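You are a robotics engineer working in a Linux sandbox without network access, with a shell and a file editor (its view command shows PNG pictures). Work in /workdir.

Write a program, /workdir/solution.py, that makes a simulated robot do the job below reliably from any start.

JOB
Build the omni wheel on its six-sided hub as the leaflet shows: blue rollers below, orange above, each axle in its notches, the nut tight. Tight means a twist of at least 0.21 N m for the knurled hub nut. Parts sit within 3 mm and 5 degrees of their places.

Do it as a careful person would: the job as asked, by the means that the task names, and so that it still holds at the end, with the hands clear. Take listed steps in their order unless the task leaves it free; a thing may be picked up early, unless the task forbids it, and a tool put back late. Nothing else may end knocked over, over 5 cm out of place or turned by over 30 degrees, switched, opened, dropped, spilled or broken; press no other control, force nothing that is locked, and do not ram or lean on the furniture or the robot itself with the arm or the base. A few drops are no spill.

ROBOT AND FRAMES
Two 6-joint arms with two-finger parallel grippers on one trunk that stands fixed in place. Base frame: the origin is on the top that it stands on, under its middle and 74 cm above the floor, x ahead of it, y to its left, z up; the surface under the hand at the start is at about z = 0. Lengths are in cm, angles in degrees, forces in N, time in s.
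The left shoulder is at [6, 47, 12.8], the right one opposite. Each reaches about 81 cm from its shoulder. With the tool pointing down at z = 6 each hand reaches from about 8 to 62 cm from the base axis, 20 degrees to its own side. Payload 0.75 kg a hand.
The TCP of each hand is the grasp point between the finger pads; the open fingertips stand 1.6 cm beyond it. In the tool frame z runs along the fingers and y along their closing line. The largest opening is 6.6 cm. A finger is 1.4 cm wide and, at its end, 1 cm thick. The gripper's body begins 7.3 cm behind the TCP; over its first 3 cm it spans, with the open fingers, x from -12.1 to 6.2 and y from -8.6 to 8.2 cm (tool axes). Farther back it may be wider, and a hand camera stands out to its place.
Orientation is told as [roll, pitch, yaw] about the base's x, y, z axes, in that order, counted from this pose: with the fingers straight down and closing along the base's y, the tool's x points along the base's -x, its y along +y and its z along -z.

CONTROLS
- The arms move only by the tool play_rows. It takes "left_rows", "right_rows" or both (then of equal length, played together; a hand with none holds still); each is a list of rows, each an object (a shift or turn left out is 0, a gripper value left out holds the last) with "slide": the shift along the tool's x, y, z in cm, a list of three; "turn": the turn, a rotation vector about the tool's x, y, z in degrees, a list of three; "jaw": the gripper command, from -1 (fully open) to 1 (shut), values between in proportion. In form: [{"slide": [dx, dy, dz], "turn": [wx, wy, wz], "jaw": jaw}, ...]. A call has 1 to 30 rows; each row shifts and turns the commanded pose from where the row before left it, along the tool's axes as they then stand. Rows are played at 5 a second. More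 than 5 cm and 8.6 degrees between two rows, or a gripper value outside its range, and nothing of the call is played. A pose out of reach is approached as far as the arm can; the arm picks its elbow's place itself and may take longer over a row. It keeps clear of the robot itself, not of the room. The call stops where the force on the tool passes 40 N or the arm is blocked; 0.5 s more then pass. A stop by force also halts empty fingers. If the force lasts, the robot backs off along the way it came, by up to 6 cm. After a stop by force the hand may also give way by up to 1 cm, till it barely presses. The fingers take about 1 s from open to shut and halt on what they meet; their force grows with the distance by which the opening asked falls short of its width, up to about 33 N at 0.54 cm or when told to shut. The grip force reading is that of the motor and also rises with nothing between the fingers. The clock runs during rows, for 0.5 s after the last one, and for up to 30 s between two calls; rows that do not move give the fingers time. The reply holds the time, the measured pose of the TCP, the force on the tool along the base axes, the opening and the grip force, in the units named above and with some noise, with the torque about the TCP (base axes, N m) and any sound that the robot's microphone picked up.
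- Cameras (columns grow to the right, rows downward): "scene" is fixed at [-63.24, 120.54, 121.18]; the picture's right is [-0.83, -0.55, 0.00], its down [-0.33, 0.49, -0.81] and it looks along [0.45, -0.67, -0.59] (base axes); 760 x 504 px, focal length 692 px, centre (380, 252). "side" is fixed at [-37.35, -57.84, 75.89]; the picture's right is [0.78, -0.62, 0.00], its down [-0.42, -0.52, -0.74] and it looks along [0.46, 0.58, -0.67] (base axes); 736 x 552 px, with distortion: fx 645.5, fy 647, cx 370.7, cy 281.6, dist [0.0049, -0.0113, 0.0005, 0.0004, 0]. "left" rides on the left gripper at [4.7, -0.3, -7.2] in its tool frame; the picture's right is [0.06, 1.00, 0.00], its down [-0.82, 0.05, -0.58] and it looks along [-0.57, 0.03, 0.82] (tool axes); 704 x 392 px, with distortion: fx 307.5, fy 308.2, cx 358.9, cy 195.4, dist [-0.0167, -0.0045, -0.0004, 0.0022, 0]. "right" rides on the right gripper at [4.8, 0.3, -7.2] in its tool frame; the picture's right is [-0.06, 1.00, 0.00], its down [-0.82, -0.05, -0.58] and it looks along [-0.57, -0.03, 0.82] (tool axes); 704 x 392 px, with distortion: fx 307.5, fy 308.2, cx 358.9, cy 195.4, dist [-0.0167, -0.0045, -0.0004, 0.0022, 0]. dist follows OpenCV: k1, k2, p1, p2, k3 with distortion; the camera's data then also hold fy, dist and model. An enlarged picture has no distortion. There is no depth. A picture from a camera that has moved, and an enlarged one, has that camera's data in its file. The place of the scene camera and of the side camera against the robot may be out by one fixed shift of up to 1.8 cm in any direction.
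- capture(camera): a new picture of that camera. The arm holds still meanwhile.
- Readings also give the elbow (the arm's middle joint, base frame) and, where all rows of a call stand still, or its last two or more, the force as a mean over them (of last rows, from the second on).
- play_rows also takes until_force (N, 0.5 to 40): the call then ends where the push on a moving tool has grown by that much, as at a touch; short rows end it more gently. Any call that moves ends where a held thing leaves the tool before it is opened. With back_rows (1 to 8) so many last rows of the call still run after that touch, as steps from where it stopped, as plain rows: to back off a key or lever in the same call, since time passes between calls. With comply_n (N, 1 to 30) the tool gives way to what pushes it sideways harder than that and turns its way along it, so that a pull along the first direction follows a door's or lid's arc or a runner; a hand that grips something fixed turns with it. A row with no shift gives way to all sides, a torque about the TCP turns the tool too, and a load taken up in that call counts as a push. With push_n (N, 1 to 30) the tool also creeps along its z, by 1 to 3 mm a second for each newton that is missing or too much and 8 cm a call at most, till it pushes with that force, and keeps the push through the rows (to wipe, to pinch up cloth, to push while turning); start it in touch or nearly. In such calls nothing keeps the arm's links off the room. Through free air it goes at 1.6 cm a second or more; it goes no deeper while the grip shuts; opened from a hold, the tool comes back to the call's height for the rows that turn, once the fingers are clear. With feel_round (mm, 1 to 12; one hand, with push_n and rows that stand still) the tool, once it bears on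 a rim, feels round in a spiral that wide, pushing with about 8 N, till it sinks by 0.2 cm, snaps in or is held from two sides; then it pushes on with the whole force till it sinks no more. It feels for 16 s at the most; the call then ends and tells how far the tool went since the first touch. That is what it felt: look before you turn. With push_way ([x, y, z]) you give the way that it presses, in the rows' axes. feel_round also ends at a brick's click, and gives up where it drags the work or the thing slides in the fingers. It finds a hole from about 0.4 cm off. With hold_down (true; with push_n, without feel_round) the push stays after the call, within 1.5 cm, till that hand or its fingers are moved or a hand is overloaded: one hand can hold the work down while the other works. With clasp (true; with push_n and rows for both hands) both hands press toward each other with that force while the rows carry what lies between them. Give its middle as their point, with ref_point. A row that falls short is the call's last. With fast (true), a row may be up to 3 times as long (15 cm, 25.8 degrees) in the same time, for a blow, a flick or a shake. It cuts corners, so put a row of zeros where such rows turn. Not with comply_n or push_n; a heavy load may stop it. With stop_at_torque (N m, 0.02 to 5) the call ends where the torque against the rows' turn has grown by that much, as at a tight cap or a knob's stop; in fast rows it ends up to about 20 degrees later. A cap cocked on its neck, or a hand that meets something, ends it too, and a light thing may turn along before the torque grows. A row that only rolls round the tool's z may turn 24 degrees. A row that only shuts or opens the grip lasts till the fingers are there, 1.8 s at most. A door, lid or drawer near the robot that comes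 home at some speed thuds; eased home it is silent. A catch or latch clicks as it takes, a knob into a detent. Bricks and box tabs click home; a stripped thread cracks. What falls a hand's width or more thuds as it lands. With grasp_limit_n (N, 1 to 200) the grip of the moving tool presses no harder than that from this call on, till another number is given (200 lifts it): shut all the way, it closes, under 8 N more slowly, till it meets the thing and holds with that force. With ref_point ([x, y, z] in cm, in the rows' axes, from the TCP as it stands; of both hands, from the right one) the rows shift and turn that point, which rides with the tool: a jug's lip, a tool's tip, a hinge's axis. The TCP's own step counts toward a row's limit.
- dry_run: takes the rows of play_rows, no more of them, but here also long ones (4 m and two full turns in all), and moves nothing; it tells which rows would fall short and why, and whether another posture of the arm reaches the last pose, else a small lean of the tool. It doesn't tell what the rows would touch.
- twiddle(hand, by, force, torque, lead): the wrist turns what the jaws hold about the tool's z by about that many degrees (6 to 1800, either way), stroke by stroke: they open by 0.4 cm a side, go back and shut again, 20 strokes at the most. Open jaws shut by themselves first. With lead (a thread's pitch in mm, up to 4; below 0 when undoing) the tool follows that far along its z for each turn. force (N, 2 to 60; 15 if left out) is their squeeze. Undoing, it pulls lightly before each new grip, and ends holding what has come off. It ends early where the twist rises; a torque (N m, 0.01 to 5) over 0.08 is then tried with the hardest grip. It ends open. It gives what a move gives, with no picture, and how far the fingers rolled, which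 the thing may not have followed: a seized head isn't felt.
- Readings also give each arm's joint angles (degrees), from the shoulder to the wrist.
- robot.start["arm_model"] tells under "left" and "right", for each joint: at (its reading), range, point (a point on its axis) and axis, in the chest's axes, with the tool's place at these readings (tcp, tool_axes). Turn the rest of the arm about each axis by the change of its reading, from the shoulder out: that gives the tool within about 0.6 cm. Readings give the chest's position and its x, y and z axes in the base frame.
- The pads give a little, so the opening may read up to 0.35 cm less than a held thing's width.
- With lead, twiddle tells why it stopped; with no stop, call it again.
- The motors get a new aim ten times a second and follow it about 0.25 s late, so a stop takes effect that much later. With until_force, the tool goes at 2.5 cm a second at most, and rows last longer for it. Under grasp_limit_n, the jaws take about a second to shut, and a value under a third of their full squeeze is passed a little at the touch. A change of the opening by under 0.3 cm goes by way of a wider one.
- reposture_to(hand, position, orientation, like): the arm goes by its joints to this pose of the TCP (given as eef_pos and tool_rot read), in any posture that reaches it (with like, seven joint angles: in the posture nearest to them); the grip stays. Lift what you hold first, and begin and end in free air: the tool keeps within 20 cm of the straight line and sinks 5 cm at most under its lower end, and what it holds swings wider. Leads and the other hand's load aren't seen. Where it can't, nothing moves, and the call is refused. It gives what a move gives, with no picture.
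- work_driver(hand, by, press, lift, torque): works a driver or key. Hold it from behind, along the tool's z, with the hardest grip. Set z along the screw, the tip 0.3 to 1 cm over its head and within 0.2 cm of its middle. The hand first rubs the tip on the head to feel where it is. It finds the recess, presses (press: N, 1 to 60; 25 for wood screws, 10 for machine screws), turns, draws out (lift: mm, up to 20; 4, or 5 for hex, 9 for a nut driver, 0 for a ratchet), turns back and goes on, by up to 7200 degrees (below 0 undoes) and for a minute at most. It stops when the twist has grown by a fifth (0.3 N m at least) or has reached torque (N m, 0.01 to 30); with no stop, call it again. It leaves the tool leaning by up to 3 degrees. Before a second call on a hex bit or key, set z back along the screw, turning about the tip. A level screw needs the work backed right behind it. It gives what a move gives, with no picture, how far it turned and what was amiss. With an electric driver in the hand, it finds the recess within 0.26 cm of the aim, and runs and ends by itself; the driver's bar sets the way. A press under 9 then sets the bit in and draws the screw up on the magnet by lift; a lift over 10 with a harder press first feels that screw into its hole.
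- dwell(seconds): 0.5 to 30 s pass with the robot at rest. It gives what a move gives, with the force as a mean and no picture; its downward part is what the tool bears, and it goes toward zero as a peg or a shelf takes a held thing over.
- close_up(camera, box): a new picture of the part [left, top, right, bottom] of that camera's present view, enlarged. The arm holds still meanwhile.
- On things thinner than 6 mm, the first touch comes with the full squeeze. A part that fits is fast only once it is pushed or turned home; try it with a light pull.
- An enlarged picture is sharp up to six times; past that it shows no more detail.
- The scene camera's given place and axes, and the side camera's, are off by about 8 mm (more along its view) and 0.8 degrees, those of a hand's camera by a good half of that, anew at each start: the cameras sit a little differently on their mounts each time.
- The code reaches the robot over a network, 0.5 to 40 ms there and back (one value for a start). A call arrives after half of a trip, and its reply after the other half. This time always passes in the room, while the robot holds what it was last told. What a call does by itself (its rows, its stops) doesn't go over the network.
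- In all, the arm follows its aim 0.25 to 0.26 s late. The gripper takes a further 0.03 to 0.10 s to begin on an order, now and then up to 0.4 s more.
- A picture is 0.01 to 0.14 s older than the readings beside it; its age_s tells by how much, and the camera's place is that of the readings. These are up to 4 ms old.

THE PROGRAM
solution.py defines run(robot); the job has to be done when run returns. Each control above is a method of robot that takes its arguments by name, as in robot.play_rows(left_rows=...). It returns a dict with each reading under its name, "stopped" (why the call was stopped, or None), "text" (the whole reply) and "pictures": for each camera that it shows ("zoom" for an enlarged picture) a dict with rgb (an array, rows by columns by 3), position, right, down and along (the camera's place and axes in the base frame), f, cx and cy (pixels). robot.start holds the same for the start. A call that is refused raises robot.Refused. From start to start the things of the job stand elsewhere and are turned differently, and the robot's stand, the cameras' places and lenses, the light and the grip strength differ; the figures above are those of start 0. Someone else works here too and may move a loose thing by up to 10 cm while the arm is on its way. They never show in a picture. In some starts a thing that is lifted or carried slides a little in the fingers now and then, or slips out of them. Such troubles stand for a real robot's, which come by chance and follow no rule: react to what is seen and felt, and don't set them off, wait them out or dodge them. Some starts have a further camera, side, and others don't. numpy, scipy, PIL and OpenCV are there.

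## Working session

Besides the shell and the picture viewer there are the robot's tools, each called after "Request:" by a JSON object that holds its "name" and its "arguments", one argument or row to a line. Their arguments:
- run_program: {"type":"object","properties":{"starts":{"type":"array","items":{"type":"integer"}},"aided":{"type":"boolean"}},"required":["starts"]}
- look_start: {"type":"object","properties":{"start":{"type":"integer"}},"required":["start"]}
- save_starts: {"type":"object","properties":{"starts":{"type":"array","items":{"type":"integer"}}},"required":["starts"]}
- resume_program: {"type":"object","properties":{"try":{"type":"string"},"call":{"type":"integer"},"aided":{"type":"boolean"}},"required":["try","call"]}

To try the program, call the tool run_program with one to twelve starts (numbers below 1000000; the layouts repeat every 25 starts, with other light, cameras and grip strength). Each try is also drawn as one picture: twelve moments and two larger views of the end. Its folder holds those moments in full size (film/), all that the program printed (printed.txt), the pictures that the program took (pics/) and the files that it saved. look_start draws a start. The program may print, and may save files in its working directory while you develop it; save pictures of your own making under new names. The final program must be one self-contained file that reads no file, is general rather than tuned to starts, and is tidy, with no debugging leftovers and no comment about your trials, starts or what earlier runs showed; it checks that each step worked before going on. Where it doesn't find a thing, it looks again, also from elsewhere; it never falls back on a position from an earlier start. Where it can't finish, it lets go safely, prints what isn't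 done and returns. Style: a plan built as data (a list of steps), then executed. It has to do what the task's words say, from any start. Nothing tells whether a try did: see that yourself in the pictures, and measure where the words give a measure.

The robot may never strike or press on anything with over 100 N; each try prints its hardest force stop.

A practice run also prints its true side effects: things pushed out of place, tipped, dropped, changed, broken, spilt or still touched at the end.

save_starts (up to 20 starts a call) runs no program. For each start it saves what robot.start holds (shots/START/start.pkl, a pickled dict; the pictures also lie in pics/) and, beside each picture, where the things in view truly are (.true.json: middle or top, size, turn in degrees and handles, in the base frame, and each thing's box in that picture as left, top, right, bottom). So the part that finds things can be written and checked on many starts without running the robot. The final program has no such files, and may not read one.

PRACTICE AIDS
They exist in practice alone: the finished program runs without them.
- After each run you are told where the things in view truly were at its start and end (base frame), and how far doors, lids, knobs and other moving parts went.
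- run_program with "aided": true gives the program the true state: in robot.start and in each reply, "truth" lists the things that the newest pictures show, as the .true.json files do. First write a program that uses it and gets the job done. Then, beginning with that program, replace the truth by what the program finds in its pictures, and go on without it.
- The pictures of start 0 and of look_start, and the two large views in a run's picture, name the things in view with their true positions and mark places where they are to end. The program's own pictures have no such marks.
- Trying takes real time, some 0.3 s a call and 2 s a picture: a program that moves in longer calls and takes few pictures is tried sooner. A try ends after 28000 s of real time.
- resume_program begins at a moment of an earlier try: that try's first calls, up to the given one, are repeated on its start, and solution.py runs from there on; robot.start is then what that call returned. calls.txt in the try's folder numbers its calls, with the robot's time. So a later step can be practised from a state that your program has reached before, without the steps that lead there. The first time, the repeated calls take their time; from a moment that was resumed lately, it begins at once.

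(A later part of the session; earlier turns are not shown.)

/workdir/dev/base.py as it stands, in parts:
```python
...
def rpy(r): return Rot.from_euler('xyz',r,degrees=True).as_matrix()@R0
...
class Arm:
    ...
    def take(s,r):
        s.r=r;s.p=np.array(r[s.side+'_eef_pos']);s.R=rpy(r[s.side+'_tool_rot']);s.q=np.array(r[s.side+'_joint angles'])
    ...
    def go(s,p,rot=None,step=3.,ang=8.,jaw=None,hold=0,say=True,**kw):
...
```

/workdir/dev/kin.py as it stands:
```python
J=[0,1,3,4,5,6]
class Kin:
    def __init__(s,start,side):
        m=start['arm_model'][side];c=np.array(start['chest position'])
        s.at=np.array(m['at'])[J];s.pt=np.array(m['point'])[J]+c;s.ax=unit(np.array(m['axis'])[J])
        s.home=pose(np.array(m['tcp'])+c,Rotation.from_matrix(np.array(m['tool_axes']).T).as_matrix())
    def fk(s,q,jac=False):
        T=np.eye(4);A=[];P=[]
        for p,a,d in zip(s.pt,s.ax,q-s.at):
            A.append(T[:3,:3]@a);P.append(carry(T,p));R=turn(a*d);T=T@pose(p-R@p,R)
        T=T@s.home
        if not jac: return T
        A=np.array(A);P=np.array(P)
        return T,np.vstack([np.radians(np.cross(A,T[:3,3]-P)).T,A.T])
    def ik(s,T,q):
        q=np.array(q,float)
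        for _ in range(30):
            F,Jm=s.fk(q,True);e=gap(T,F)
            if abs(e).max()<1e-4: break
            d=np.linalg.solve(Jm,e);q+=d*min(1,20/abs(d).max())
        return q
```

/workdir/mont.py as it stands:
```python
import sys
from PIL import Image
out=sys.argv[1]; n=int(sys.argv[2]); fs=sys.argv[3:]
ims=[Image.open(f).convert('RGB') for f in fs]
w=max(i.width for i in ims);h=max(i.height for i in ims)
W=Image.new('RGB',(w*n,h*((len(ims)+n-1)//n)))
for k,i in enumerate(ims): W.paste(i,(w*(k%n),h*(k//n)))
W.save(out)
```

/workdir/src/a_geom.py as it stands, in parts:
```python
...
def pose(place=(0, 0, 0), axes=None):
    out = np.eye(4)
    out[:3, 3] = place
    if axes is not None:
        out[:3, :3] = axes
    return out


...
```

```bash
cd /workdir/runs/007_start3; cut -c1-260 printed.txt | head -75;  python3 ../../mont.py ../../v/a.png 2 F0.png Fz0.png F2.png Fz2.png X0.png X0z.png X1.png X1z.png G0.png G1.png
```

```text
[13, 0, 3] -90 every row is in reach
[11, 0, 3] -90 every row is in reach
[9, 0, 3] -90 left hand would fall short: row 1 (row 1: the arm would meet the robot's body; short by 2.4 cm and 0.0 degrees; no clear posture reaches the last pose from here)
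[13, 0, 3] 180 every row is in reach
[11, 0, 3] 180 left hand would fall short: row 1 (row 1: the arm would meet the robot's body; short by 4.3 cm and 13.0 degrees; no clear posture reaches the last pose from here; it does with the tool turned by [-11.0, 11.0, 0.0] degrees about the base axes)
[9, 0, 3] 180 left hand would fall short: row 1 (row 1: the arm would meet the robot's body; short by 7.0 cm and 22.0 degrees; no clear posture reaches the last pose from here; it does with the tool turned by [0.0, 15.0, 0.0] degrees about the base axes)
[11, 4, 3] -120 every row is in reach
[5, 34, 2.5] -90 left hand would fall short: row 1 (row 1: the arm would meet the robot's body; short by 0.8 cm and 0.0 degrees; no clear posture reaches the last pose from here; it does with the tool turned by [11.0, 11.0, 0.0] degrees about the base axes)
[1, 33, 2.5] -90 every row is in reach
[7, 34, 2.5] -80 every row is in reach
c [0. 0. 0. 0. 0. 0.] m [ 0.04  0.01  1.37 -0.94 -0.18  0.2 ] lag [-0.04 -0.01 -1.37  0.94  0.18 -0.2 ] F [-1.5, 5.4, -1.0]
c [0.3 0.3 0.3 0.3 0.3 0.3] m [ 0.26  0.12  1.37 -0.79 -0.03  0.39] lag [ 0.04  0.18 -1.07  1.09  0.33 -0.09] F [0.0, 0.8, -0.6]
c [0.6 0.6 0.6 0.6 0.6 0.6] m [ 0.62  0.6   1.38 -0.66  0.23  0.73] lag [-0.02 -0.   -0.78  1.26  0.37 -0.13] F [0.1, 2.6, 0.8]
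c [0.9 0.9 0.9 0.9 0.9 0.9] m [ 0.79  1.01  1.64 -0.27  0.57  0.96] lag [ 0.11 -0.11 -0.74  1.17  0.33 -0.06] F [-0.2, 3.0, -0.6]
c [1.2 1.2 1.2 1.2 1.2 1.2] m [ 1.08  1.34  1.61 -0.09  0.83  1.03] lag [ 0.12 -0.14 -0.41  1.29  0.37  0.17] F [0.5, 1.0, 2.2]
c [1.5 1.5 1.5 1.5 1.5 1.5] m [1.48 1.97 1.63 0.25 1.28 1.89] lag [ 0.02 -0.47 -0.13  1.25  0.22 -0.39] F [-0.1, 1.1, 1.0]
c [1.8 1.8 1.8 1.8 1.8 1.8] m [1.65 2.14 2.09 0.8  1.47 1.99] lag [ 0.15 -0.34 -0.29  1.    0.33 -0.19] F [-0.1, 1.9, 1.0]
c [2.1 2.1 2.1 2.1 2.1 2.1] m [1.91 2.56 2.19 0.92 1.89 2.16] lag [ 0.19 -0.46 -0.09  1.18  0.21 -0.06] F [0.4, 0.2, 0.3]
c [1.8 1.8 1.8 1.8 1.8 1.8] m [1.93 2.55 2.2  0.87 1.67 2.18] lag [-0.13 -0.75 -0.4   0.93  0.13 -0.38] F [0.2, 2.9, -1.1]
c [1.5 1.5 1.5 1.5 1.5 1.5] m [1.95 2.53 1.67 0.56 1.75 2.23] lag [-0.45 -1.03 -0.17  0.94 -0.25 -0.73] F [-1.6, 4.5, -1.4]
c [1.2 1.2 1.2 1.2 1.2 1.2] m [1.8  2.52 1.62 0.03 1.4  2.26] lag [-0.6  -1.32 -0.42  1.17 -0.2  -1.06] F [-0.6, 1.4, -0.2]
c [0.9 0.9 0.9 0.9 0.9 0.9] m [ 1.35  2.5   1.35 -0.14  0.84  1.81] lag [-0.45 -1.6  -0.45  1.04  0.06 -0.91] F [0.3, -4.9, -0.7]
c [0.6 0.6 0.6 0.6 0.6 0.6] m [ 1.05  2.42  1.27 -0.27  0.47  1.13] lag [-0.45 -1.82 -0.67  0.87  0.13 -0.53] F [-0.7, -1.0, -2.9]
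c [0.3 0.3 0.3 0.3 0.3 0.3] m [ 0.61  2.01  0.95 -0.56  0.1   0.72] lag [-0.31 -1.71 -0.65  0.86  0.2  -0.42] F [1.1, -1.8, -2.1]
c [0. 0. 0. 0. 0. 0.] m [ 0.25  1.89  0.55 -0.74  0.06  0.49] lag [-0.25 -1.89 -0.55  0.74 -0.06 -0.49] F [0.1, -0.3, -3.4]
c [-0.3 -0.3 -0.3 -0.3 -0.3 -0.3] m [ 0.12  1.56  0.46 -1.44 -0.1   0.46] lag [-0.42 -1.86 -0.76  1.14 -0.2  -0.76] F [0.9, -1.7, -1.8]
c [-0.6 -0.6 -0.6 -0.6 -0.6 -0.6] m [-0.23  0.98  0.39 -1.66 -0.66 -0.24] lag [-0.37 -1.58 -0.99  1.06  0.06 -0.36] F [-0.4, -0.4, -3.0]
c [-0.9 -0.9 -0.9 -0.9 -0.9 -0.9] m [-0.54  0.71  0.05 -1.87 -0.85 -0.61] lag [-0.36 -1.61 -0.95  0.97 -0.05 -0.29] F [0.5, -1.6, -2.3]
c [-1.2 -1.2 -1.2 -1.2 -1.2 -1.2] m [-0.86  0.39 -0.21 -2.07 -1.07 -0.89] lag [-0.34 -1.59 -0.99  0.87 -0.13 -0.31] F [0.2, -1.3, -1.6]
c [-1.5 -1.5 -1.5 -1.5 -1.5 -1.5] m [-1.12  0.15 -0.94 -2.25 -1.28 -1.  ] lag [-0.38 -1.65 -0.56  0.75 -0.22 -0.5 ] F [-0.7, -0.1, -2.5]
c [-1.8 -1.8 -1.8 -1.8 -1.8 -1.8] m [-1.24  0.08 -1.57 -2.89 -1.29 -1.01] lag [-0.56 -1.88 -0.23  1.09 -0.51 -0.79] F [-0.1, -1.3, -2.7]
c [-2.1 -2.1 -2.1 -2.1 -2.1 -2.1] m [-1.59 -0.33 -1.66 -2.97 -1.56 -1.32] lag [-0.51 -1.77 -0.44  0.87 -0.54 -0.78] F [-0.3, -1.4, -1.2]
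c [-1.8 -1.8 -1.8 -1.8 -1.8 -1.8] m [-1.56 -0.34 -1.64 -2.82 -1.72 -1.21] lag [-0.24 -1.46 -0.16  1.02 -0.08 -0.59] F [0.9, -3.0, 0.1]
c [-1.5 -1.5 -1.5 -1.5 -1.5 -1.5] m [-1.35 -0.36 -1.61 -2.79 -1.52 -1.11] lag [-0.15 -1.14  0.11  1.29  0.02 -0.39] F [1.2, -3.8, 0.5]
c [-1.2 -1.2 -1.2 -1.2 -1.2 -1.2] m [-1.07 -0.32 -1.29 -2.6  -1.09 -0.9 ] lag [-0.13 -0.88  0.09  1.4  -0.11 -0.3 ] F [1.8, -3.6, 2.0]
c [-0.9 -0.9 -0.9 -0.9 -0.9 -0.9] m [-0.72 -0.31 -0.9  -2.29 -0.76 -0.62] lag [-0.18 -0.59  0.    1.39 -0.14 -0.28] F [0.5, -1.0, 0.6]
c [-0.6 -0.6 -0.6 -0.6 -0.6 -0.6] m [-0.55 -0.25 -0.68 -1.91 -0.51 -0.63] lag [-0.05 -0.35  0.08  1.31 -0.09  0.03] F [0.7, -0.8, 1.0]
c [-0.3 -0.3 -0.3 -0.3 -0.3 -0.3] m [-0.24 -0.04 -0.25 -1.45 -0.18  0.1 ] lag [-0.06 -0.26 -0.05  1.15 -0.12 -0.4 ] F [0.3, 1.0, 1.4]
c [0. 0. 0. 0. 0. 0.] m [-0.04  0.1   0.16 -1.16 -0.25  0.05] lag [ 0.04 -0.1  -0.16  1.16  0.25 -0.05] F [0.8, -0.1, 2.1]
c [0.3 0.3 0.3 0.3 0.3 0.3] m [ 0.42  0.59  0.35 -1.13  0.22  0.51] lag [-0.12 -0.29 -0.05  1.43  0.08 -0.21] F [0.5, -1.5, 2.1]
c [0.6 0.6 0.6 0.6 0.6 0.6] m [ 0.5   0.69  0.74 -0.56  0.39  0.6 ] lag [ 0.1  -0.09 -0.14  1.16  0.21 -0.  ] F [1.2, -0.1, 1.3]
c [0.9 0.9 0.9 0.9 0.9 0.9] m [ 0.85  1.04  1.08 -0.48  0.65  0.84] lag [ 0.05 -0.14 -0.18  1.38  0.25  0.06] F [0.7, 0.2, 1.2]
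c [0.9 0.9 0.9 0.9 0.9 0.9] m [ 0.83  1.08  1.12 -0.4   0.69  0.81] lag [ 0.07 -0.18 -0.22  1.3   0.21  0.09] F [0.2, -0.3, 1.1]
c [0.9 0.9 0.9 0.9 0.9 0.9] m [ 0.84  1.02  1.23 -0.4   0.64  0.82] lag [ 0.06 -0.12 -0.33  1.3   0.26  0.08] F [0.7, -0.3, 1.7]
c [0.9 0.9 0.9 0.9 0.9 0.9] m [ 0.86  1.08  1.19 -0.43  0.72  0.84] lag [ 0.04 -0.18 -0.29  1.33  0.18  0.06] F [0.7, 0.5, 0.7]
c [0.9 0.9 0.9 0.9 0.9 0.9] m [ 0.88  1.06  1.27 -0.42  0.65  0.86] lag [ 0.02 -0.16 -0.37  1.32  0.25  0.04] F [0.2, 0.3, -0.5]
c [-3. -3. -3. -3. -3. -3.] m [-2.22 -1.79 -2.21 -4.08 -2.26 -2.16] lag [-0.78 -1.21 -0.79  1.08 -0.74 -0.84] F [-0.2, -0.7, -1.6]
c [-3. -3. -3. -3. -3. -3.] m [-2.25 -1.8  -2.27 -4.04 -2.3  -2.3 ] lag [-0.75 -1.2  -0.73  1.04 -0.7  -0.7 ] F [-0.7, 0.0, -2.8]
c [-3. -3. -3. -3. -3. -3.] m [-2.32 -1.88 -2.27 -4.   -2.32 -2.37] lag [-0.68 -1.12 -0.73  1.   -0.68 -0.63] F [1.0, -1.3, -2.1]
c [-3. -3. -3. -3. -3. -3.] m [-2.28 -1.92 -2.34 -4.07 -2.33 -2.31] lag [-0.72 -1.08 -0.66  1.07 -0.67 -0.69] F [0.3, -1.3, -1.5]
c [1. 1. 1. 1. 1. 1.] m [ 1.29  1.24  1.18 -0.28  0.91  1.25] lag [-0.29 -0.24 -0.18  1.28  0.09 -0.25] F [0.9, 0.0, 1.9]
c [1. 1. 1. 1. 1. 1.] m [ 1.37  1.29  1.29 -0.32  0.94  1.34] lag [-0.37 -0.29 -0.29  1.32  0.06 -0.34] F [0.5, 0.9, 0.7]
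c [1. 1. 1. 1. 1. 1.] m [ 1.36  1.34  1.31 -0.24  0.99  1.33] lag [-0.36 -0.34 -0.31  1.24  0.01 -0.33] F [-0.1, 0.3, 0.7]
c [1. 1. 1. 1. 1. 1.] m [ 1.38  1.37  1.3  -0.26  1.06  1.35] lag [-0.38 -0.37 -0.3   1.26 -0.06 -0.35] F [-0.4, 0.4, 0.8]
left cmd [17.4  7.  16. ] [  0.   0. -90.] err [ 0.01 -0.22 -1.16] [ 1.8  -0.5  -0.11] F [1.1, -4.8, 0.9] w 6.6 q [ 74.6  13.7   0.   87.2  -1.   80.7 -15.4] None [] 52.2 0.8s
shot F0 1.3s (390, 704, 3) 289.5
shot Fz0 1.2s (390, 704, 3) 670.0
left cmd [17.4  7.  16. ] [  0.   0. -90.] err [ 0.07 -0.18 -1.18] [ 1.6  -0.7  -0.11] F [2.1, -5.4, 0.1] w 4.41 q [ 74.6  13.6   0.   87.5  -1.1  80.3 -15.4] None [] 54.4 1.8s
shot F1 1.2s (390, 704, 3) 289.5
shot Fz1 1.2s (390, 704, 3) 670.0
left cmd [17.4  7.  16. ] [  0.   0. -90.] err [ 0.04 -0.1  -1.13] [ 1.8  -0.6  -0.11] F [1.1, -2.3, -1.0] w 2.21 q [ 74.6  13.5   0.   87.5  -1.1  80.6 -15.4] None [] 56.6 1.2s
shot F2 1.2s (390, 704, 3) 289.5
shot Fz2 1.3s (390, 704, 3) 670.0
left cmd [17.4  7.  16. ] [  0.   0. -90.] err [ 0.13 -0.15 -1.14] [ 1.6  -0.8  -0.21] F [0.4, -4.1, 0.3] w 0.4 q [ 74.6  13.5   0.   87.6  -1.3  80.3 -15.4] None [] 58.6 1.5s
shot F3 1.6s (390, 704, 3) 289.5
shot Fz3 1.3s (390, 704, 3) 670.0
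left cmd [17.4  7.  16. ] [  0.   0. -90.] err [ 0.01 -0.13 -1.11] [ 1.6  -0.6  -0.21] F [1.7, -3.6, 0.1] w 2.19 q [ 74.6  13.4   0.   87.6  -1.   80.4 -15.4] None [] 60.7 1.5s
right cmd [ 17.4 -15.   18. ] [  0. -50.  90.] err [ 0.29 -0.03 -0.31] [-1.2  -0.4   0.14] F [2.8, 2.4, 0.7] w 6.59 q [ 55.5 -24.5   0.  137.5  49.3  34.1 -68.8] None [] 67.4 2.0s
shot X0 2.4s (390, 704, 3) 289.5
shot X0z 2.1s (390, 704, 3) 669.3
left cmd [17.4  7.  16. ] [   0.    0. -180.] err [ 0.08 -0.01 -1.03] [ 1.6  -0.6   0.11] F [0.8, -4.4, -0.4] w 2.19 q [  74.5   13.2    0.    87.8   -1.    80.4 -105.3] None [] 70.9 2.5s
shot X1 1.6s (390, 704, 3) 289.5
shot X1z 1.1s (390, 704, 3) 669.3
left cmd [17.4  7.  16. ] [  0.   0. -90.] err [ 0.06  0.15 -1.02] [ 1.9  -0.61 -0.41] F [1.0, -1.7, -1.3] w 2.19 q [ 74.5  13.1   0.   87.9  -1.1  80.7 -15.8] None [] 74.2 2.6s
left cmd [16.9 -1.5 12. ] [  0.   0. -90.] err [ 0.39  0.42 -0.81] [ 1.3  -0.9  -0.31] F [-1.6, 5.5, -2.2] w 6.59 q [ 77.3  29.9   0.   69.   -1.2  82.1 -12.9] None [] 77.5 1.9s
```

View /workdir/v/a.png

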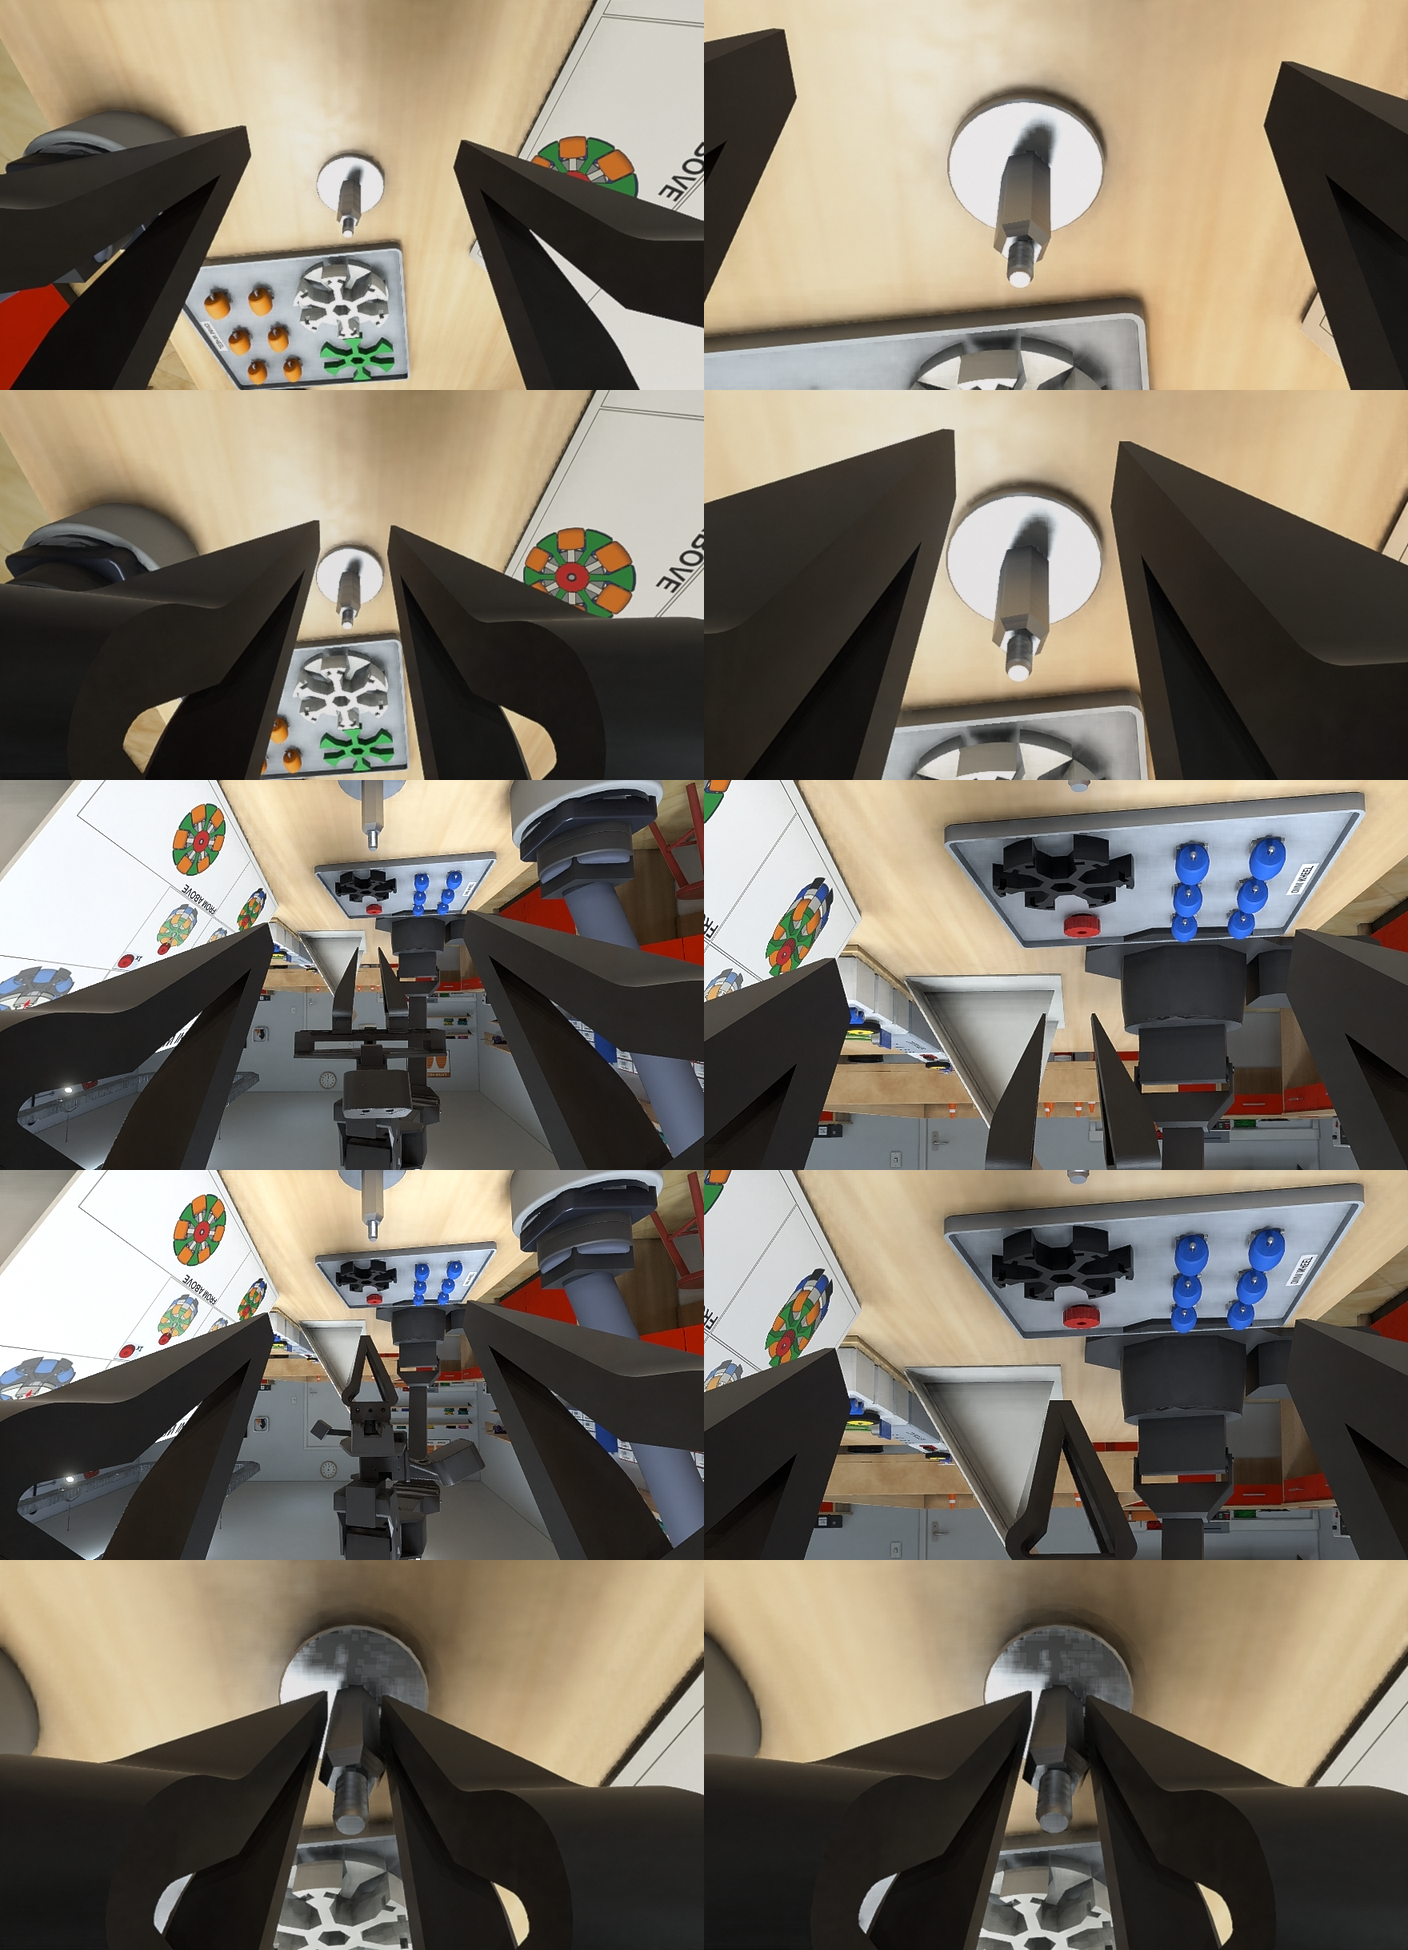

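```bash
cd /workdir; cat > dev/e4.py <<'E'
def run(robot):
    L=Arm(robot,'left');K=Kin(robot.start,'left');rng=np.random.default_rng(0)
    L.go([25,30,25],[0,0,-60],say=False)
    r=robot.reposture_to(hand='left',position=[16,6,14],orientation=[0,0,-90]);print(r['text'][:400])
    L.take(r);L.cp=np.array([16.,6,14]);L.cR=rpy([0,0,-90])
    q0=K.ik(pose(L.cp,L.cR),L.q[J])
    def play(qs,tag):
        rows=[]
        for q in qs:
            t=K.fk(q);rows+=L.rows(t[:3,3],t[:3,:3],4.9,8.5);L.cp,L.cR=t[:3,3],t[:3,:3]
        r=robot.play_rows(left_rows=rows);L.take(r);m=K.ik(pose(L.p,L.R),L.q[J])
        print(tag,'c',q-q0,'lag',q-m,'err',L.p-L.cp,'%.1f'%r['clock'])
    play([q0],'sync')
    amp=np.array([.6,1.3,.8,.6,.6,.7])
    for n,a in [(20,1),(12,1)]:
      for k in range(7):
        q=q0+rng.normal(size=6)*(1 if k else 0)
        play([q,q]+[q+a*amp*np.sin(np.pi/2*i)*(1-i/n) for i in range(1,n+1)],'dith%d'%n)
    for k in range(7):
        q=q0+rng.normal(size=6)
        play([q,q]+[q+1.5*amp*(-1)**i*(1-i/12) for i in range(0,13)],'fast')
    for s in (1,-1):
      for k in range(6):
        q=q0+rng.normal(size=6)
        play([q-s*amp*1.5]*3+[q-s*amp*1.5*(1-i/8) for i in range(1,9)],'ramp%d'%s)
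    play([q0-2]*2,'go');prev=q0-2
    for k in list(range(-9,3))+list(range(1,-12,-1)):
        q=q0+0.2*k;play([prev+(q-prev)*i/3 for i in (1,2,3)],'slow');prev=q
    for k in range(3):
        L.go([6,25,10],[0,0,-70],say=False);L.go([16,6,14],[0,0,-90],say=False)
        play([q0,q0]+[q0+amp*np.sin(np.pi/2*i)*(1-i/20) for i in range(1,21)],'far')
E
cat src/a_geom.py dev/kin.py dev/base.py dev/e4.py > solution.py
```

```text
(no output)
```

Request:
{"name": "run_program", "arguments": {
  "starts": [3,5]
}}

```text
start 3: the program ran to its end; ended at 178 s after 71 calls; force stops 0; side effects: none; picture: runs/008_start3/film.png
truly, at the start (base frame, cm): six-sided hub middle [17.4, -1.0, 3.5], turned -77.0 degrees; lower carrier middle [18.2, 21.8, 1.2], turned -83.0 degrees; middle carrier middle [16.5, -14.5, 1.6], turned -82.0 degrees; star cover middle [18.3, -27.0, 0.8], turned -82.0 degrees; blue roller middle [3.1, 32.8, 1.5], turned -83.0 degrees; blue roller middle [4.0, 25.9, 1.5], turned -83.0 degrees; blue roller middle [4.9, 18.9, 1.5], turned -83.0 degrees; blue roller middle [7.9, 33.4, 1.5], turned -83.0 degrees; blue roller middle [8.8, 26.5, 1.5], turned -83.0 degrees; blue roller middle [9.7, 19.5, 1.5], turned -83.0 degrees; orange roller middle [3.0, -15.8, 1.5], turned -82.0 degrees; orange roller middle [4.0, -22.7, 1.5], turned -82.0 degrees; orange roller middle [5.0, -29.6, 1.5], turned -82.0 degrees; orange roller middle [7.7, -15.1, 1.5], turned -82.0 degrees; orange roller middle [8.7, -22.0, 1.5], turned -82.0 degrees; orange roller middle [9.7, -29.0, 1.5], turned -82.0 degrees
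truly, at the end (base frame, cm): six-sided hub middle [17.4, -1.0, 3.5], turned -77.0 degrees; lower carrier middle [18.2, 21.8, 1.2], turned -83.0 degrees; middle carrier middle [16.5, -14.5, 1.6], turned -82.0 degrees; star cover middle [18.3, -27.0, 0.8], turned -82.0 degrees; blue roller middle [3.1, 32.8, 1.5], turned -83.0 degrees; blue roller middle [4.0, 25.9, 1.5], turned -83.0 degrees; blue roller middle [4.9, 18.9, 1.5], turned -83.0 degrees; blue roller middle [7.9, 33.4, 1.5], turned -83.0 degrees; blue roller middle [8.8, 26.5, 1.5], turned -83.0 degrees; blue roller middle [9.7, 19.5, 1.5], turned -83.0 degrees; orange roller middle [3.0, -15.8, 1.5], turned -82.0 degrees; orange roller middle [4.0, -22.7, 1.5], turned -82.0 degrees; orange roller middle [5.0, -29.6, 1.5], turned -82.0 degrees; orange roller middle [7.7, -15.1, 1.5], turned -82.0 degrees; orange roller middle [8.7, -22.0, 1.5], turned -82.0 degrees; orange roller middle [9.7, -29.0, 1.5], turned -82.0 degrees
04] err [ 0.07  0.2  -0.52] 127.2
slow c [-0.8 -0.8 -0.8 -0.8 -0.8 -0.8] lag [ 0.14 -0.25 -0.34  0.17  0.1   0.21] err [ 0.13  0.15 -0.37] 128.3
slow c [-0.6 -0.6 -0.6 -0.6 -0.6 -0.6] lag [ 0.24 -0.29 -0.31 -0.02  0.19  0.4 ] err [ 0.15  0.11 -0.38] 129.5
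slow c [-0.4 -0.4 -0.4 -0.4 -0.4 -0.4] lag [ 0.01 -0.28 -0.36  0.14  0.2   0.19] err [ 0.04  0.1  -0.39] 130.6
slow c [-0.2 -0.2 -0.2 -0.2 -0.2 -0.2] lag [-0.14 -0.43 -0.36  0.22  0.19 -0.03] err [-0.05  0.08 -0.5 ] 131.8
slow c [0. 0. 0. 0. 0. 0.] lag [ 0.08 -0.49 -0.14  0.02  0.12  0.17] err [ 0.06  0.03 -0.43] 132.9
slow c [0.2 0.2 0.2 0.2 0.2 0.2] lag [ 0.03 -0.5  -0.05  0.29 -0.06  0.11] err [ 0.11  0.07 -0.39] 134.0
slow c [0.4 0.4 0.4 0.4 0.4 0.4] lag [ 0.2  -0.59  0.1   0.09 -0.02  0.36] err [ 0.18 -0.   -0.39] 135.2
slow c [0.2 0.2 0.2 0.2 0.2 0.2] lag [-0.01 -0.77 -0.17 -0.14 -0.08  0.16] err [-0.07  0.09 -0.65] 136.3
slow c [ 0.  0.  0. -0.  0.  0.] lag [-0.2  -0.97 -0.39 -0.26 -0.14 -0.05] err [-0.28  0.16 -0.91] 137.4
slow c [-0.2 -0.2 -0.2 -0.2 -0.2 -0.2] lag [-0.3  -1.14 -0.58 -0.18  0.2  -0.2 ] err [-0.32  0.11 -1.14] 138.6
slow c [-0.4 -0.4 -0.4 -0.4 -0.4 -0.4] lag [-0.27 -1.3  -0.81 -0.23  0.23 -0.31] err [-0.33  0.2  -1.37] 139.7
slow c [-0.6 -0.6 -0.6 -0.6 -0.6 -0.6] lag [-0.42 -1.51 -0.93 -0.   -0.04 -0.45] err [-0.4   0.33 -1.6 ] 140.8
slow c [-0.8 -0.8 -0.8 -0.8 -0.8 -0.8] lag [-0.29 -1.41 -0.96 -0.1   0.14  0.05] err [-0.33  0.28 -1.55] 142.0
slow c [-1. -1. -1. -1. -1. -1.] lag [-0.44 -1.52 -1.17 -0.   -0.05 -0.07] err [-0.45  0.41 -1.75] 143.1
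slow c [-1.2 -1.2 -1.2 -1.2 -1.2 -1.2] lag [-0.41 -1.31 -1.37 -0.12  0.19 -0.07] err [-0.47  0.41 -1.7 ] 144.2
slow c [-1.4 -1.4 -1.4 -1.4 -1.4 -1.4] lag [-0.23 -1.39 -1.13 -0.32  0.16  0.1 ] err [-0.37  0.31 -1.64] 145.4
slow c [-1.6 -1.6 -1.6 -1.6 -1.6 -1.6] lag [-0.09 -1.55 -0.93 -0.17 -0.27  0.27] err [-0.23  0.39 -1.67] 146.5
slow c [-1.8 -1.8 -1.8 -1.8 -1.8 -1.8] lag [-0.25 -1.57 -1.06 -0.04  0.    0.11] err [-0.3   0.32 -1.76] 147.7
slow c [-2. -2. -2. -2. -2. -2.] lag [-0.18 -1.73 -0.78  0.02 -0.22  0.11] err [-0.21  0.28 -1.74] 148.8
slow c [-2.2 -2.2 -2.2 -2.2 -2.2 -2.2] lag [-0.16 -1.63 -0.95  0.03 -0.05  0.05] err [-0.2   0.29 -1.77] 149.9
far c [0. 0. 0. 0. 0. 0.] lag [-0.02 -1.05 -0.74  0.06  0.27 -0.04] err [-0.05  0.24 -1.15] 159.3
far c [0. 0. 0. 0. 0. 0.] lag [-0.19 -0.88 -0.99  0.2   0.18 -0.34] err [-0.16  0.37 -1.15] 168.5
far c [0. 0. 0. 0. 0. 0.] lag [-0.41 -0.83 -0.99  0.2   0.12 -0.36] err [-0.32  0.35 -1.11] 177.7

start 5: the program ran to its end; ended at 176 s after 71 calls; force stops 0; side effects: none; picture: runs/008_start5/film.png
truly, at the start (base frame, cm): six-sided hub middle [12.9, 0.9, 3.5], turned -100.0 degrees; lower carrier middle [19.4, 20.4, 1.2], turned -87.0 degrees; middle carrier middle [18.0, -17.8, 1.6], turned -96.0 degrees; star cover middle [16.6, -30.4, 0.8], turned -96.0 degrees; blue roller middle [5.2, 32.5, 1.5], turned -87.0 degrees; blue roller middle [5.6, 25.5, 1.5], turned -87.0 degrees; blue roller middle [5.9, 18.5, 1.5], turned -87.0 degrees; blue roller middle [10.0, 32.8, 1.5], turned -87.0 degrees; blue roller middle [10.4, 25.8, 1.5], turned -87.0 degrees; blue roller middle [10.7, 18.8, 1.5], turned -87.0 degrees; orange roller middle [4.5, -15.7, 1.5], turned -96.0 degrees; orange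 roller middle [3.8, -22.7, 1.5], turned -96.0 degrees; orange roller middle [3.0, -29.6, 1.5], turned -96.0 degrees; orange roller middle [9.3, -16.2, 1.5], turned -96.0 degrees; orange roller middle [8.6, -23.2, 1.5], turned -96.0 degrees; orange roller middle [7.8, -30.1, 1.5], turned -96.0 degrees
truly, at the end (base frame, cm): six-sided hub middle [12.9, 0.9, 3.5], turned -100.0 degrees; lower carrier middle [19.4, 20.4, 1.2], turned -87.0 degrees; middle carrier middle [18.0, -17.8, 1.6], turned -96.0 degrees; star cover middle [16.6, -30.4, 0.8], turned -96.0 degrees; blue roller middle [5.2, 32.5, 1.5], turned -87.0 degrees; blue roller middle [5.6, 25.5, 1.5], turned -87.0 degrees; blue roller middle [5.9, 18.5, 1.5], turned -87.0 degrees; blue roller middle [10.0, 32.8, 1.5], turned -87.0 degrees; blue roller middle [10.4, 25.8, 1.5], turned -87.0 degrees; blue roller middle [10.7, 18.8, 1.5], turned -87.0 degrees; orange roller middle [4.5, -15.7, 1.5], turned -96.0 degrees; orange roller middle [3.8, -22.7, 1.5], turned -96.0 degrees; orange roller middle [3.0, -29.6, 1.5], turned -96.0 degrees; orange roller middle [9.3, -16.2, 1.5], turned -96.0 degrees; orange roller middle [8.6, -23.2, 1.5], turned -96.0 degrees; orange roller middle [7.8, -30.1, 1.5], turned -96.0 degrees
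06] err [ 0.08  0.06 -0.55] 126.3
slow c [-0.8 -0.8 -0.8 -0.8 -0.8 -0.8] lag [ 0.23 -0.34 -0.54 -0.16  0.41  0.27] err [ 0.09  0.12 -0.54] 127.5
slow c [-0.6 -0.6 -0.6 -0.6 -0.6 -0.6] lag [ 0.02 -0.34 -0.36  0.19  0.34  0.04] err [ 0.07  0.05 -0.44] 128.6
slow c [-0.4 -0.4 -0.4 -0.4 -0.4 -0.4] lag [ 0.17 -0.27 -0.47 -0.03  0.15  0.19] err [ 0.08  0.18 -0.44] 129.7
slow c [-0.2 -0.2 -0.2 -0.2 -0.2 -0.2] lag [ 0.07 -0.4  -0.27  0.22  0.07  0.08] err [ 0.1   0.12 -0.43] 130.8
slow c [0. 0. 0. 0. 0. 0.] lag [ 0.11 -0.54 -0.37  0.15 -0.09  0.17] err [ 0.08  0.22 -0.58] 131.9
slow c [0.2 0.2 0.2 0.2 0.2 0.2] lag [ 0.2  -0.31 -0.46  0.12  0.42  0.41] err [ 0.17  0.11 -0.46] 133.0
slow c [0.4 0.4 0.4 0.4 0.4 0.4] lag [ 0.17 -0.47 -0.18  0.14 -0.06  0.42] err [ 0.14  0.14 -0.44] 134.2
slow c [0.2 0.2 0.2 0.2 0.2 0.2] lag [-0.04 -0.75 -0.37 -0.06 -0.2   0.21] err [-0.1   0.22 -0.73] 135.3
slow c [ 0.  0.  0. -0.  0.  0.] lag [-0.28 -0.85 -0.64 -0.18  0.11 -0.04] err [-0.32  0.18 -0.95] 136.4
slow c [-0.2 -0.2 -0.2 -0.2 -0.2 -0.2] lag [-0.39 -1.06 -0.82  0.07 -0.19 -0.15] err [-0.36  0.36 -1.2 ] 137.5
slow c [-0.4 -0.4 -0.4 -0.4 -0.4 -0.4] lag [-0.42 -1.24 -0.99 -0.05  0.09 -0.3 ] err [-0.41  0.32 -1.42] 138.6
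slow c [-0.6 -0.6 -0.6 -0.6 -0.6 -0.6] lag [-0.34 -1.42 -1.04 -0.12  0.06 -0.25] err [-0.39  0.34 -1.59] 139.7
slow c [-0.8 -0.8 -0.8 -0.8 -0.8 -0.8] lag [-0.42 -1.57 -1.01 -0.05  0.15 -0.39] err [-0.41  0.28 -1.69] 140.8
slow c [-1. -1. -1. -1. -1. -1.] lag [-0.4  -1.51 -1.13 -0.05  0.08 -0.52] err [-0.42  0.35 -1.72] 142.0
slow c [-1.2 -1.2 -1.2 -1.2 -1.2 -1.2] lag [-0.4  -1.56 -1.22 -0.06  0.09 -0.57] err [-0.43  0.37 -1.81] 143.1
slow c [-1.4 -1.4 -1.4 -1.4 -1.4 -1.4] lag [-0.31 -1.61 -1.02 -0.11 -0.09 -0.02] err [-0.37  0.34 -1.76] 144.2
slow c [-1.6 -1.6 -1.6 -1.6 -1.6 -1.6] lag [-0.3  -1.42 -1.2  -0.08 -0.01 -0.08] err [-0.37  0.39 -1.71] 145.3
slow c [-1.8 -1.8 -1.8 -1.8 -1.8 -1.8] lag [-0.39 -1.5  -1.27 -0.    0.04 -0.24] err [-0.41  0.38 -1.82] 146.4
slow c [-2. -2. -2. -2. -2. -2.] lag [-0.36 -1.68 -1.14 -0.13 -0.08 -0.24] err [-0.42  0.34 -1.89] 147.5
slow c [-2.2 -2.2 -2.2 -2.2 -2.2 -2.2] lag [-0.25 -1.5  -1.37 -0.04  0.2  -0.22] err [-0.32  0.37 -1.89] 148.7
far c [0. 0. 0. 0. 0. 0.] lag [ 0.03 -0.83 -1.1   0.02  0.18  0.02] err [-0.08  0.44 -1.16] 158.1
far c [0. 0. 0. 0. 0. 0.] lag [-0.12 -0.78 -0.9  -0.01  0.44 -0.22] err [-0.15  0.23 -1.03] 167.2
far c [0. 0. 0. 0. 0. 0.] lag [-0.17 -0.91 -0.85  0.03 -0.09 -0.19] err [-0.21  0.38 -1.09] 176.4
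```

```bash
cd /workdir; cat runs/008_start3/printed.txt | cut -c1-170
```

```text
clock: 3.7
left_eef_pos: [15.92, 6.53, 13.29]
left_tool_rot: [-0.2, 1.6, -90.2]
left_wrist_force: [-0.4, 4.8, -1.1]
left_moment: [0.02, -0.02, -0.02]
left_gripper_width: 6.6
left_gripper_force: 0.0
left_joint angles: [76.4, 14.1, 0.0, 89.7, -0.2, 77.8, -13.8]
left_elbow: [9.27, 34.37, 40.25]
right_eef_pos: [32.39, -43.79, 29.09]
right_tool_rot: [-0.2, 0.8, 0.1]
right_wrist_force: [1.4, -0.3, 0.3]

sync c [0. 0. 0. 0. 0. 0.] lag [-0.11 -0.44 -0.87  0.26 -0.17 -0.07] err [-0.1   0.45 -0.76] 4.4
dith20 c [0. 0. 0. 0. 0. 0.] lag [ 0.03 -0.96 -0.73  0.11 -0.04  0.  ] err [-0.02  0.35 -1.07] 9.3
dith20 c [ 1.3   0.95 -0.7  -1.27 -0.62  0.04] lag [ 0.04 -0.98 -0.41  0.12 -0.31 -0.14] err [ 0.01  0.3  -0.93] 14.3
dith20 c [-2.33 -0.22 -1.25 -0.73 -0.54 -0.32] lag [ 0.14 -1.12 -0.33 -0.11 -0.09  0.1 ] err [ 0.02  0.17 -1.01] 19.2
dith20 c [ 0.41  1.04 -0.13  1.37 -0.67  0.35] lag [-0.04 -0.94 -0.3   0.09 -0.23 -0.12] err [-0.05  0.22 -0.85] 24.2
dith20 c [ 0.9   0.09 -0.74 -0.92 -0.46  0.22] lag [-0.03 -1.04 -0.28  0.12 -0.16 -0.15] err [-0.02  0.17 -0.92] 29.1
dith20 c [-1.01 -0.21 -0.16  0.54  0.21  0.36] lag [-0.06 -0.99 -0.64  0.15  0.06 -0.01] err [-0.06  0.26 -1.06] 34.0
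dith20 c [-0.65 -0.13  0.78  1.49 -1.26  1.51] lag [-0.21 -1.08 -0.38  0.13 -0.13 -0.02] err [-0.17  0.19 -0.99] 39.0
dith12 c [0. 0. 0. 0. 0. 0.] lag [-0.07 -0.88 -0.5   0.11  0.07 -0.1 ] err [-0.06  0.19 -0.9 ] 42.5
dith12 c [ 1.8   1.32  0.36 -1.21 -0.    0.66] lag [-0.02 -1.03 -0.27  0.12  0.09  0.02] err [ 0.    0.11 -0.89] 45.9
dith12 c [-1.29  0.4   0.43  0.7  -1.18 -0.66] lag [ 0.01 -1.1  -0.52 -0.1  -0.17 -0.18] err [-0.11  0.29 -1.07] 49.2
dith12 c [-0.44 -1.17  1.74 -0.5   0.33 -0.26] lag [ 0.02 -0.87 -0.69 -0.02 -0.21  0.09] err [-0.08  0.38 -0.96] 52.6
dith12 c [ 1.58  1.32  0.63 -2.2   0.05  0.68] lag [-0.08 -0.99 -0.52  0.02  0.02  0.01] err [-0.1   0.24 -0.98] 55.9
dith12 c [ 1.   -0.62  1.82 -1.32 -0.66  0.94] lag [-0.08 -0.77 -0.53  0.05  0.09  0.03] err [-0.09  0.2  -0.82] 59.2
dith12 c [ 0.05  2.    0.19 -0.63 -0.38 -1.09] lag [-0.03 -1.02 -0.33 -0.02 -0.2   0.17] err [-0.09  0.23 -0.91] 62.6
fast c [-1.28  0.63  0.58  1.29 -0.75  1.69] lag [-0.18 -0.69 -0.58  0.05  0.14 -0.22] err [-0.17  0.19 -0.79] 66.2
fast c [-0.29  1.57 -0.43 -0.74  0.25  1.03] lag [-0.09 -1.05 -0.29  0.06 -0.27 -0.06] err [-0.1   0.22 -0.91] 69.8
fast c [ 0.16 -0.59 -1.34 -1.4   0.5   0.99] lag [-0.03 -1.01 -0.92 -0.12 -0.03  0.03] err [-0.16  0.37 -1.22] 73.3
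fast c [-0.16 -1.07  0.87 -1.28 -0.71  0.62] lag [ 0.01 -1.03 -0.43  0.11  0.05 -0.02] err [ 0.    0.17 -0.98] 76.8
fast c [-2.25  0.39 -0.58  0.11 -0.08  0.2 ] lag [ 0.03 -0.92 -0.31  0.15 -0.48  0.07] err [-0.01  0.31 -0.83] 80.4
fast c [ 0.69 -0.76  1.42  0.73  0.84  1.16] lag [-0.01 -0.64 -0.59  0.22 -0.14 -0.05] err [-0.    0.33 -0.75] 83.9
fast c [ 0.79  0.84  0.08 -1.43 -0.14 -0.77] lag [-0.11 -0.62 -0.58  0.24  0.13 -0.15] err [-0.05  0.22 -0.75] 87.5
ramp1 c [-1.42  0.26 -0.57 -1.03 -1.04  0.27] lag [ 0.01 -0.16 -0.37  0.1   0.16  0.04] err [ 0.01  0.12 -0.31] 90.2
ramp1 c [ 0.36  1.32 -0.01  1.04  1.4   1.15] lag [ 0.13 -0.25 -0.39  0.09  0.17  0.19] err [ 0.09  0.15 -0.37] 92.9
ramp1 c [-2.37  1.23  0.34  0.42  0.37  0.38] lag [-0.06 -0.31 -0.44  0.16  0.27 -0.06] err [-0.02  0.12 -0.45] 95.8
ramp1 c [ 0.32 -0.36 -1.9  -0.11 -0.8   1.08] lag [ 0.18 -0.08 -0.48  0.29  0.25  0.23] err [ 0.2   0.18 -0.31] 98.7
ramp1 c [-0.29  0.08 -0.85 -0.51 -0.01 -1.49] lag [ 0.12 -0.27 -0.32  0.28  0.03  0.25] err [ 0.15  0.17 -0.37] 101.4
ramp1 c [ 0.3  -0.11 -1.19 -2.4   0.51 -0.3 ] lag [ 0.16 -0.22 -0.47  0.13  0.34  0.03] err [ 0.14  0.13 -0.4 ] 104.2
ramp-1 c [-0.53 -0.24  1.82 -0.05  0.09 -1.49] lag [-0.45 -1.34 -1.19  0.18  0.23 -0.49] err [-0.38  0.43 -1.55] 106.9
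ramp-1 c [1.65 0.92 1.07 0.05 0.92 0.37] lag [-0.33 -1.55 -1.2  -0.16  0.37 -0.11] err [-0.38  0.42 -1.7 ] 109.7
ramp-1 c [ 0.61 -0.15 -1.47  1.03 -1.93 -0.24] lag [-0.56 -1.48 -1.26  0.27  0.14 -0.62] err [-0.44  0.42 -1.78] 112.4
ramp-1 c [-0.2  -1.04  0.61 -0.2  -0.44  0.52] lag [-0.22 -1.8  -1.04 -0.09  0.15 -0.23] err [-0.28  0.36 -1.84] 115.1
ramp-1 c [-0.48  1.39  0.35 -0.47 -1.94 -1.31] lag [-0.35 -1.53 -1.01 -0.04 -0.04 -0.31] err [-0.39  0.45 -1.63] 117.9
ramp-1 c [ 1.09 -0.05 -0.28  1.64 -1.28 -0.59] lag [-0.24 -1.48 -1.1  -0.04  0.05 -0.3 ] err [-0.29  0.44 -1.66] 120.6
go c [-2. -2. -2. -2. -2. -2.] lag [ 0.16 -1.33 -1.45 -0.11 -0.2  -0.02] err [-0.09  0.64 -1.8 ] 121.5
slow c [-1.8 -1.8 -1.8 -1.8 -1.8 -1.8] lag [ 0.31 -1.17 -1.12  0.12  0.55  0.2 ] err [ 0.2   0.31 -1.48] 122.7
slow c [-1.6 -1.6 -1.6 -1.6 -1.6 -1.6] lag [ 0.21 -0.87 -1.01  0.1   0.45  0.07] err [ 0.12  0.29 -1.19] 123.8
slow c [-1.4 -1.4 -1.4 -1.4 -1.4 -1.4] lag [ 0.3  -0.71 -0.84  0.29  0.4   0.17] err [ 0.26  0.28 -0.97] 124.9
slow c [-1.2 -1.2 -1.2 -1.2 -1.2 -1.2] lag [ 0.04 -0.46 -0.74  0.32  0.17  0.06] err [ 0.06  0.28 -0.73] 126.1
slow c [-1. -1. -1. -1. -1. -1.] lag [-0.02 -0.36 -0.47  0.41  0.06  0.04] err [ 0.07  0.2  -0.52] 127.2
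slow c [-0.8 -0.8 -0.8 -0.8 -0.8 -0.8] lag [ 0.14 -0.25 -0.34  0.17  0.1   0.21] err [ 0.13  0.15 -0.37] 128.3
slow c [-0.6 -0.6 -0.6 -0.6 -0.6 -0.6] lag [ 0.24 -0.29 -0.31 -0.02  0.19  0.4 ] err [ 0.15  0.11 -0.38] 129.5
slow c [-0.4 -0.4 -0.4 -0.4 -0.4 -0.4] lag [ 0.01 -0.28 -0.36  0.14  0.2   0.19] err [ 0.04  0.1  -0.39] 130.6
slow c [-0.2 -0.2 -0.2 -0.2 -0.2 -0.2] lag [-0.14 -0.43 -0.36  0.22  0.19 -0.03] err [-0.05  0.08 -0.5 ] 131.8
slow c [0. 0. 0. 0. 0. 0.] lag [ 0.08 -0.49 -0.14  0.02  0.12  0.17] err [ 0.06  0.03 -0.43] 132.9
slow c [0.2 0.2 0.2 0.2 0.2 0.2] lag [ 0.03 -0.5  -0.05  0.29 -0.06  0.11] err [ 0.11  0.07 -0.39] 134.0
slow c [0.4 0.4 0.4 0.4 0.4 0.4] lag [ 0.2  -0.59  0.1   0.09 -0.02  0.36] err [ 0.18 -0.   -0.39] 135.2
slow c [0.2 0.2 0.2 0.2 0.2 0.2] lag [-0.01 -0.77 -0.17 -0.14 -0.08  0.16] err [-0.07  0.09 -0.65] 136.3
slow c [ 0.  0.  0. -0.  0.  0.] lag [-0.2  -0.97 -0.39 -0.26 -0.14 -0.05] err [-0.28  0.16 -0.91] 137.4
slow c [-0.2 -0.2 -0.2 -0.2 -0.2 -0.2] lag [-0.3  -1.14 -0.58 -0.18  0.2  -0.2 ] err [-0.32  0.11 -1.14] 138.6
slow c [-0.4 -0.4 -0.4 -0.4 -0.4 -0.4] lag [-0.27 -1.3  -0.81 -0.23  0.23 -0.31] err [-0.33  0.2  -1.37] 139.7
slow c [-0.6 -0.6 -0.6 -0.6 -0.6 -0.6] lag [-0.42 -1.51 -0.93 -0.   -0.04 -0.45] err [-0.4   0.33 -1.6 ] 140.8
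slow c [-0.8 -0.8 -0.8 -0.8 -0.8 -0.8] lag [-0.29 -1.41 -0.96 -0.1   0.14  0.05] err [-0.33  0.28 -1.55] 142.0
slow c [-1. -1. -1. -1. -1. -1.] lag [-0.44 -1.52 -1.17 -0.   -0.05 -0.07] err [-0.45  0.41 -1.75] 143.1
slow c [-1.2 -1.2 -1.2 -1.2 -1.2 -1.2] lag [-0.41 -1.31 -1.37 -0.12  0.19 -0.07] err [-0.47  0.41 -1.7 ] 144.2
slow c [-1.4 -1.4 -1.4 -1.4 -1.4 -1.4] lag [-0.23 -1.39 -1.13 -0.32  0.16  0.1 ] err [-0.37  0.31 -1.64] 145.4
slow c [-1.6 -1.6 -1.6 -1.6 -1.6 -1.6] lag [-0.09 -1.55 -0.93 -0.17 -0.27  0.27] err [-0.23  0.39 -1.67] 146.5
slow c [-1.8 -1.8 -1.8 -1.8 -1.8 -1.8] lag [-0.25 -1.57 -1.06 -0.04  0.    0.11] err [-0.3   0.32 -1.76] 147.7
slow c [-2. -2. -2. -2. -2. -2.] lag [-0.18 -1.73 -0.78  0.02 -0.22  0.11] err [-0.21  0.28 -1.74] 148.8
slow c [-2.2 -2.2 -2.2 -2.2 -2.2 -2.2] lag [-0.16 -1.63 -0.95  0.03 -0.05  0.05] err [-0.2   0.29 -1.77] 149.9
far c [0. 0. 0. 0. 0. 0.] lag [-0.02 -1.05 -0.74  0.06  0.27 -0.04] err [-0.05  0.24 -1.15] 159.3
far c [0. 0. 0. 0. 0. 0.] lag [-0.19 -0.88 -0.99  0.2   0.18 -0.34] err [-0.16  0.37 -1.15] 168.5
far c [0. 0. 0. 0. 0. 0.] lag [-0.41 -0.83 -0.99  0.2   0.12 -0.36] err [-0.32  0.35 -1.11] 177.7
```

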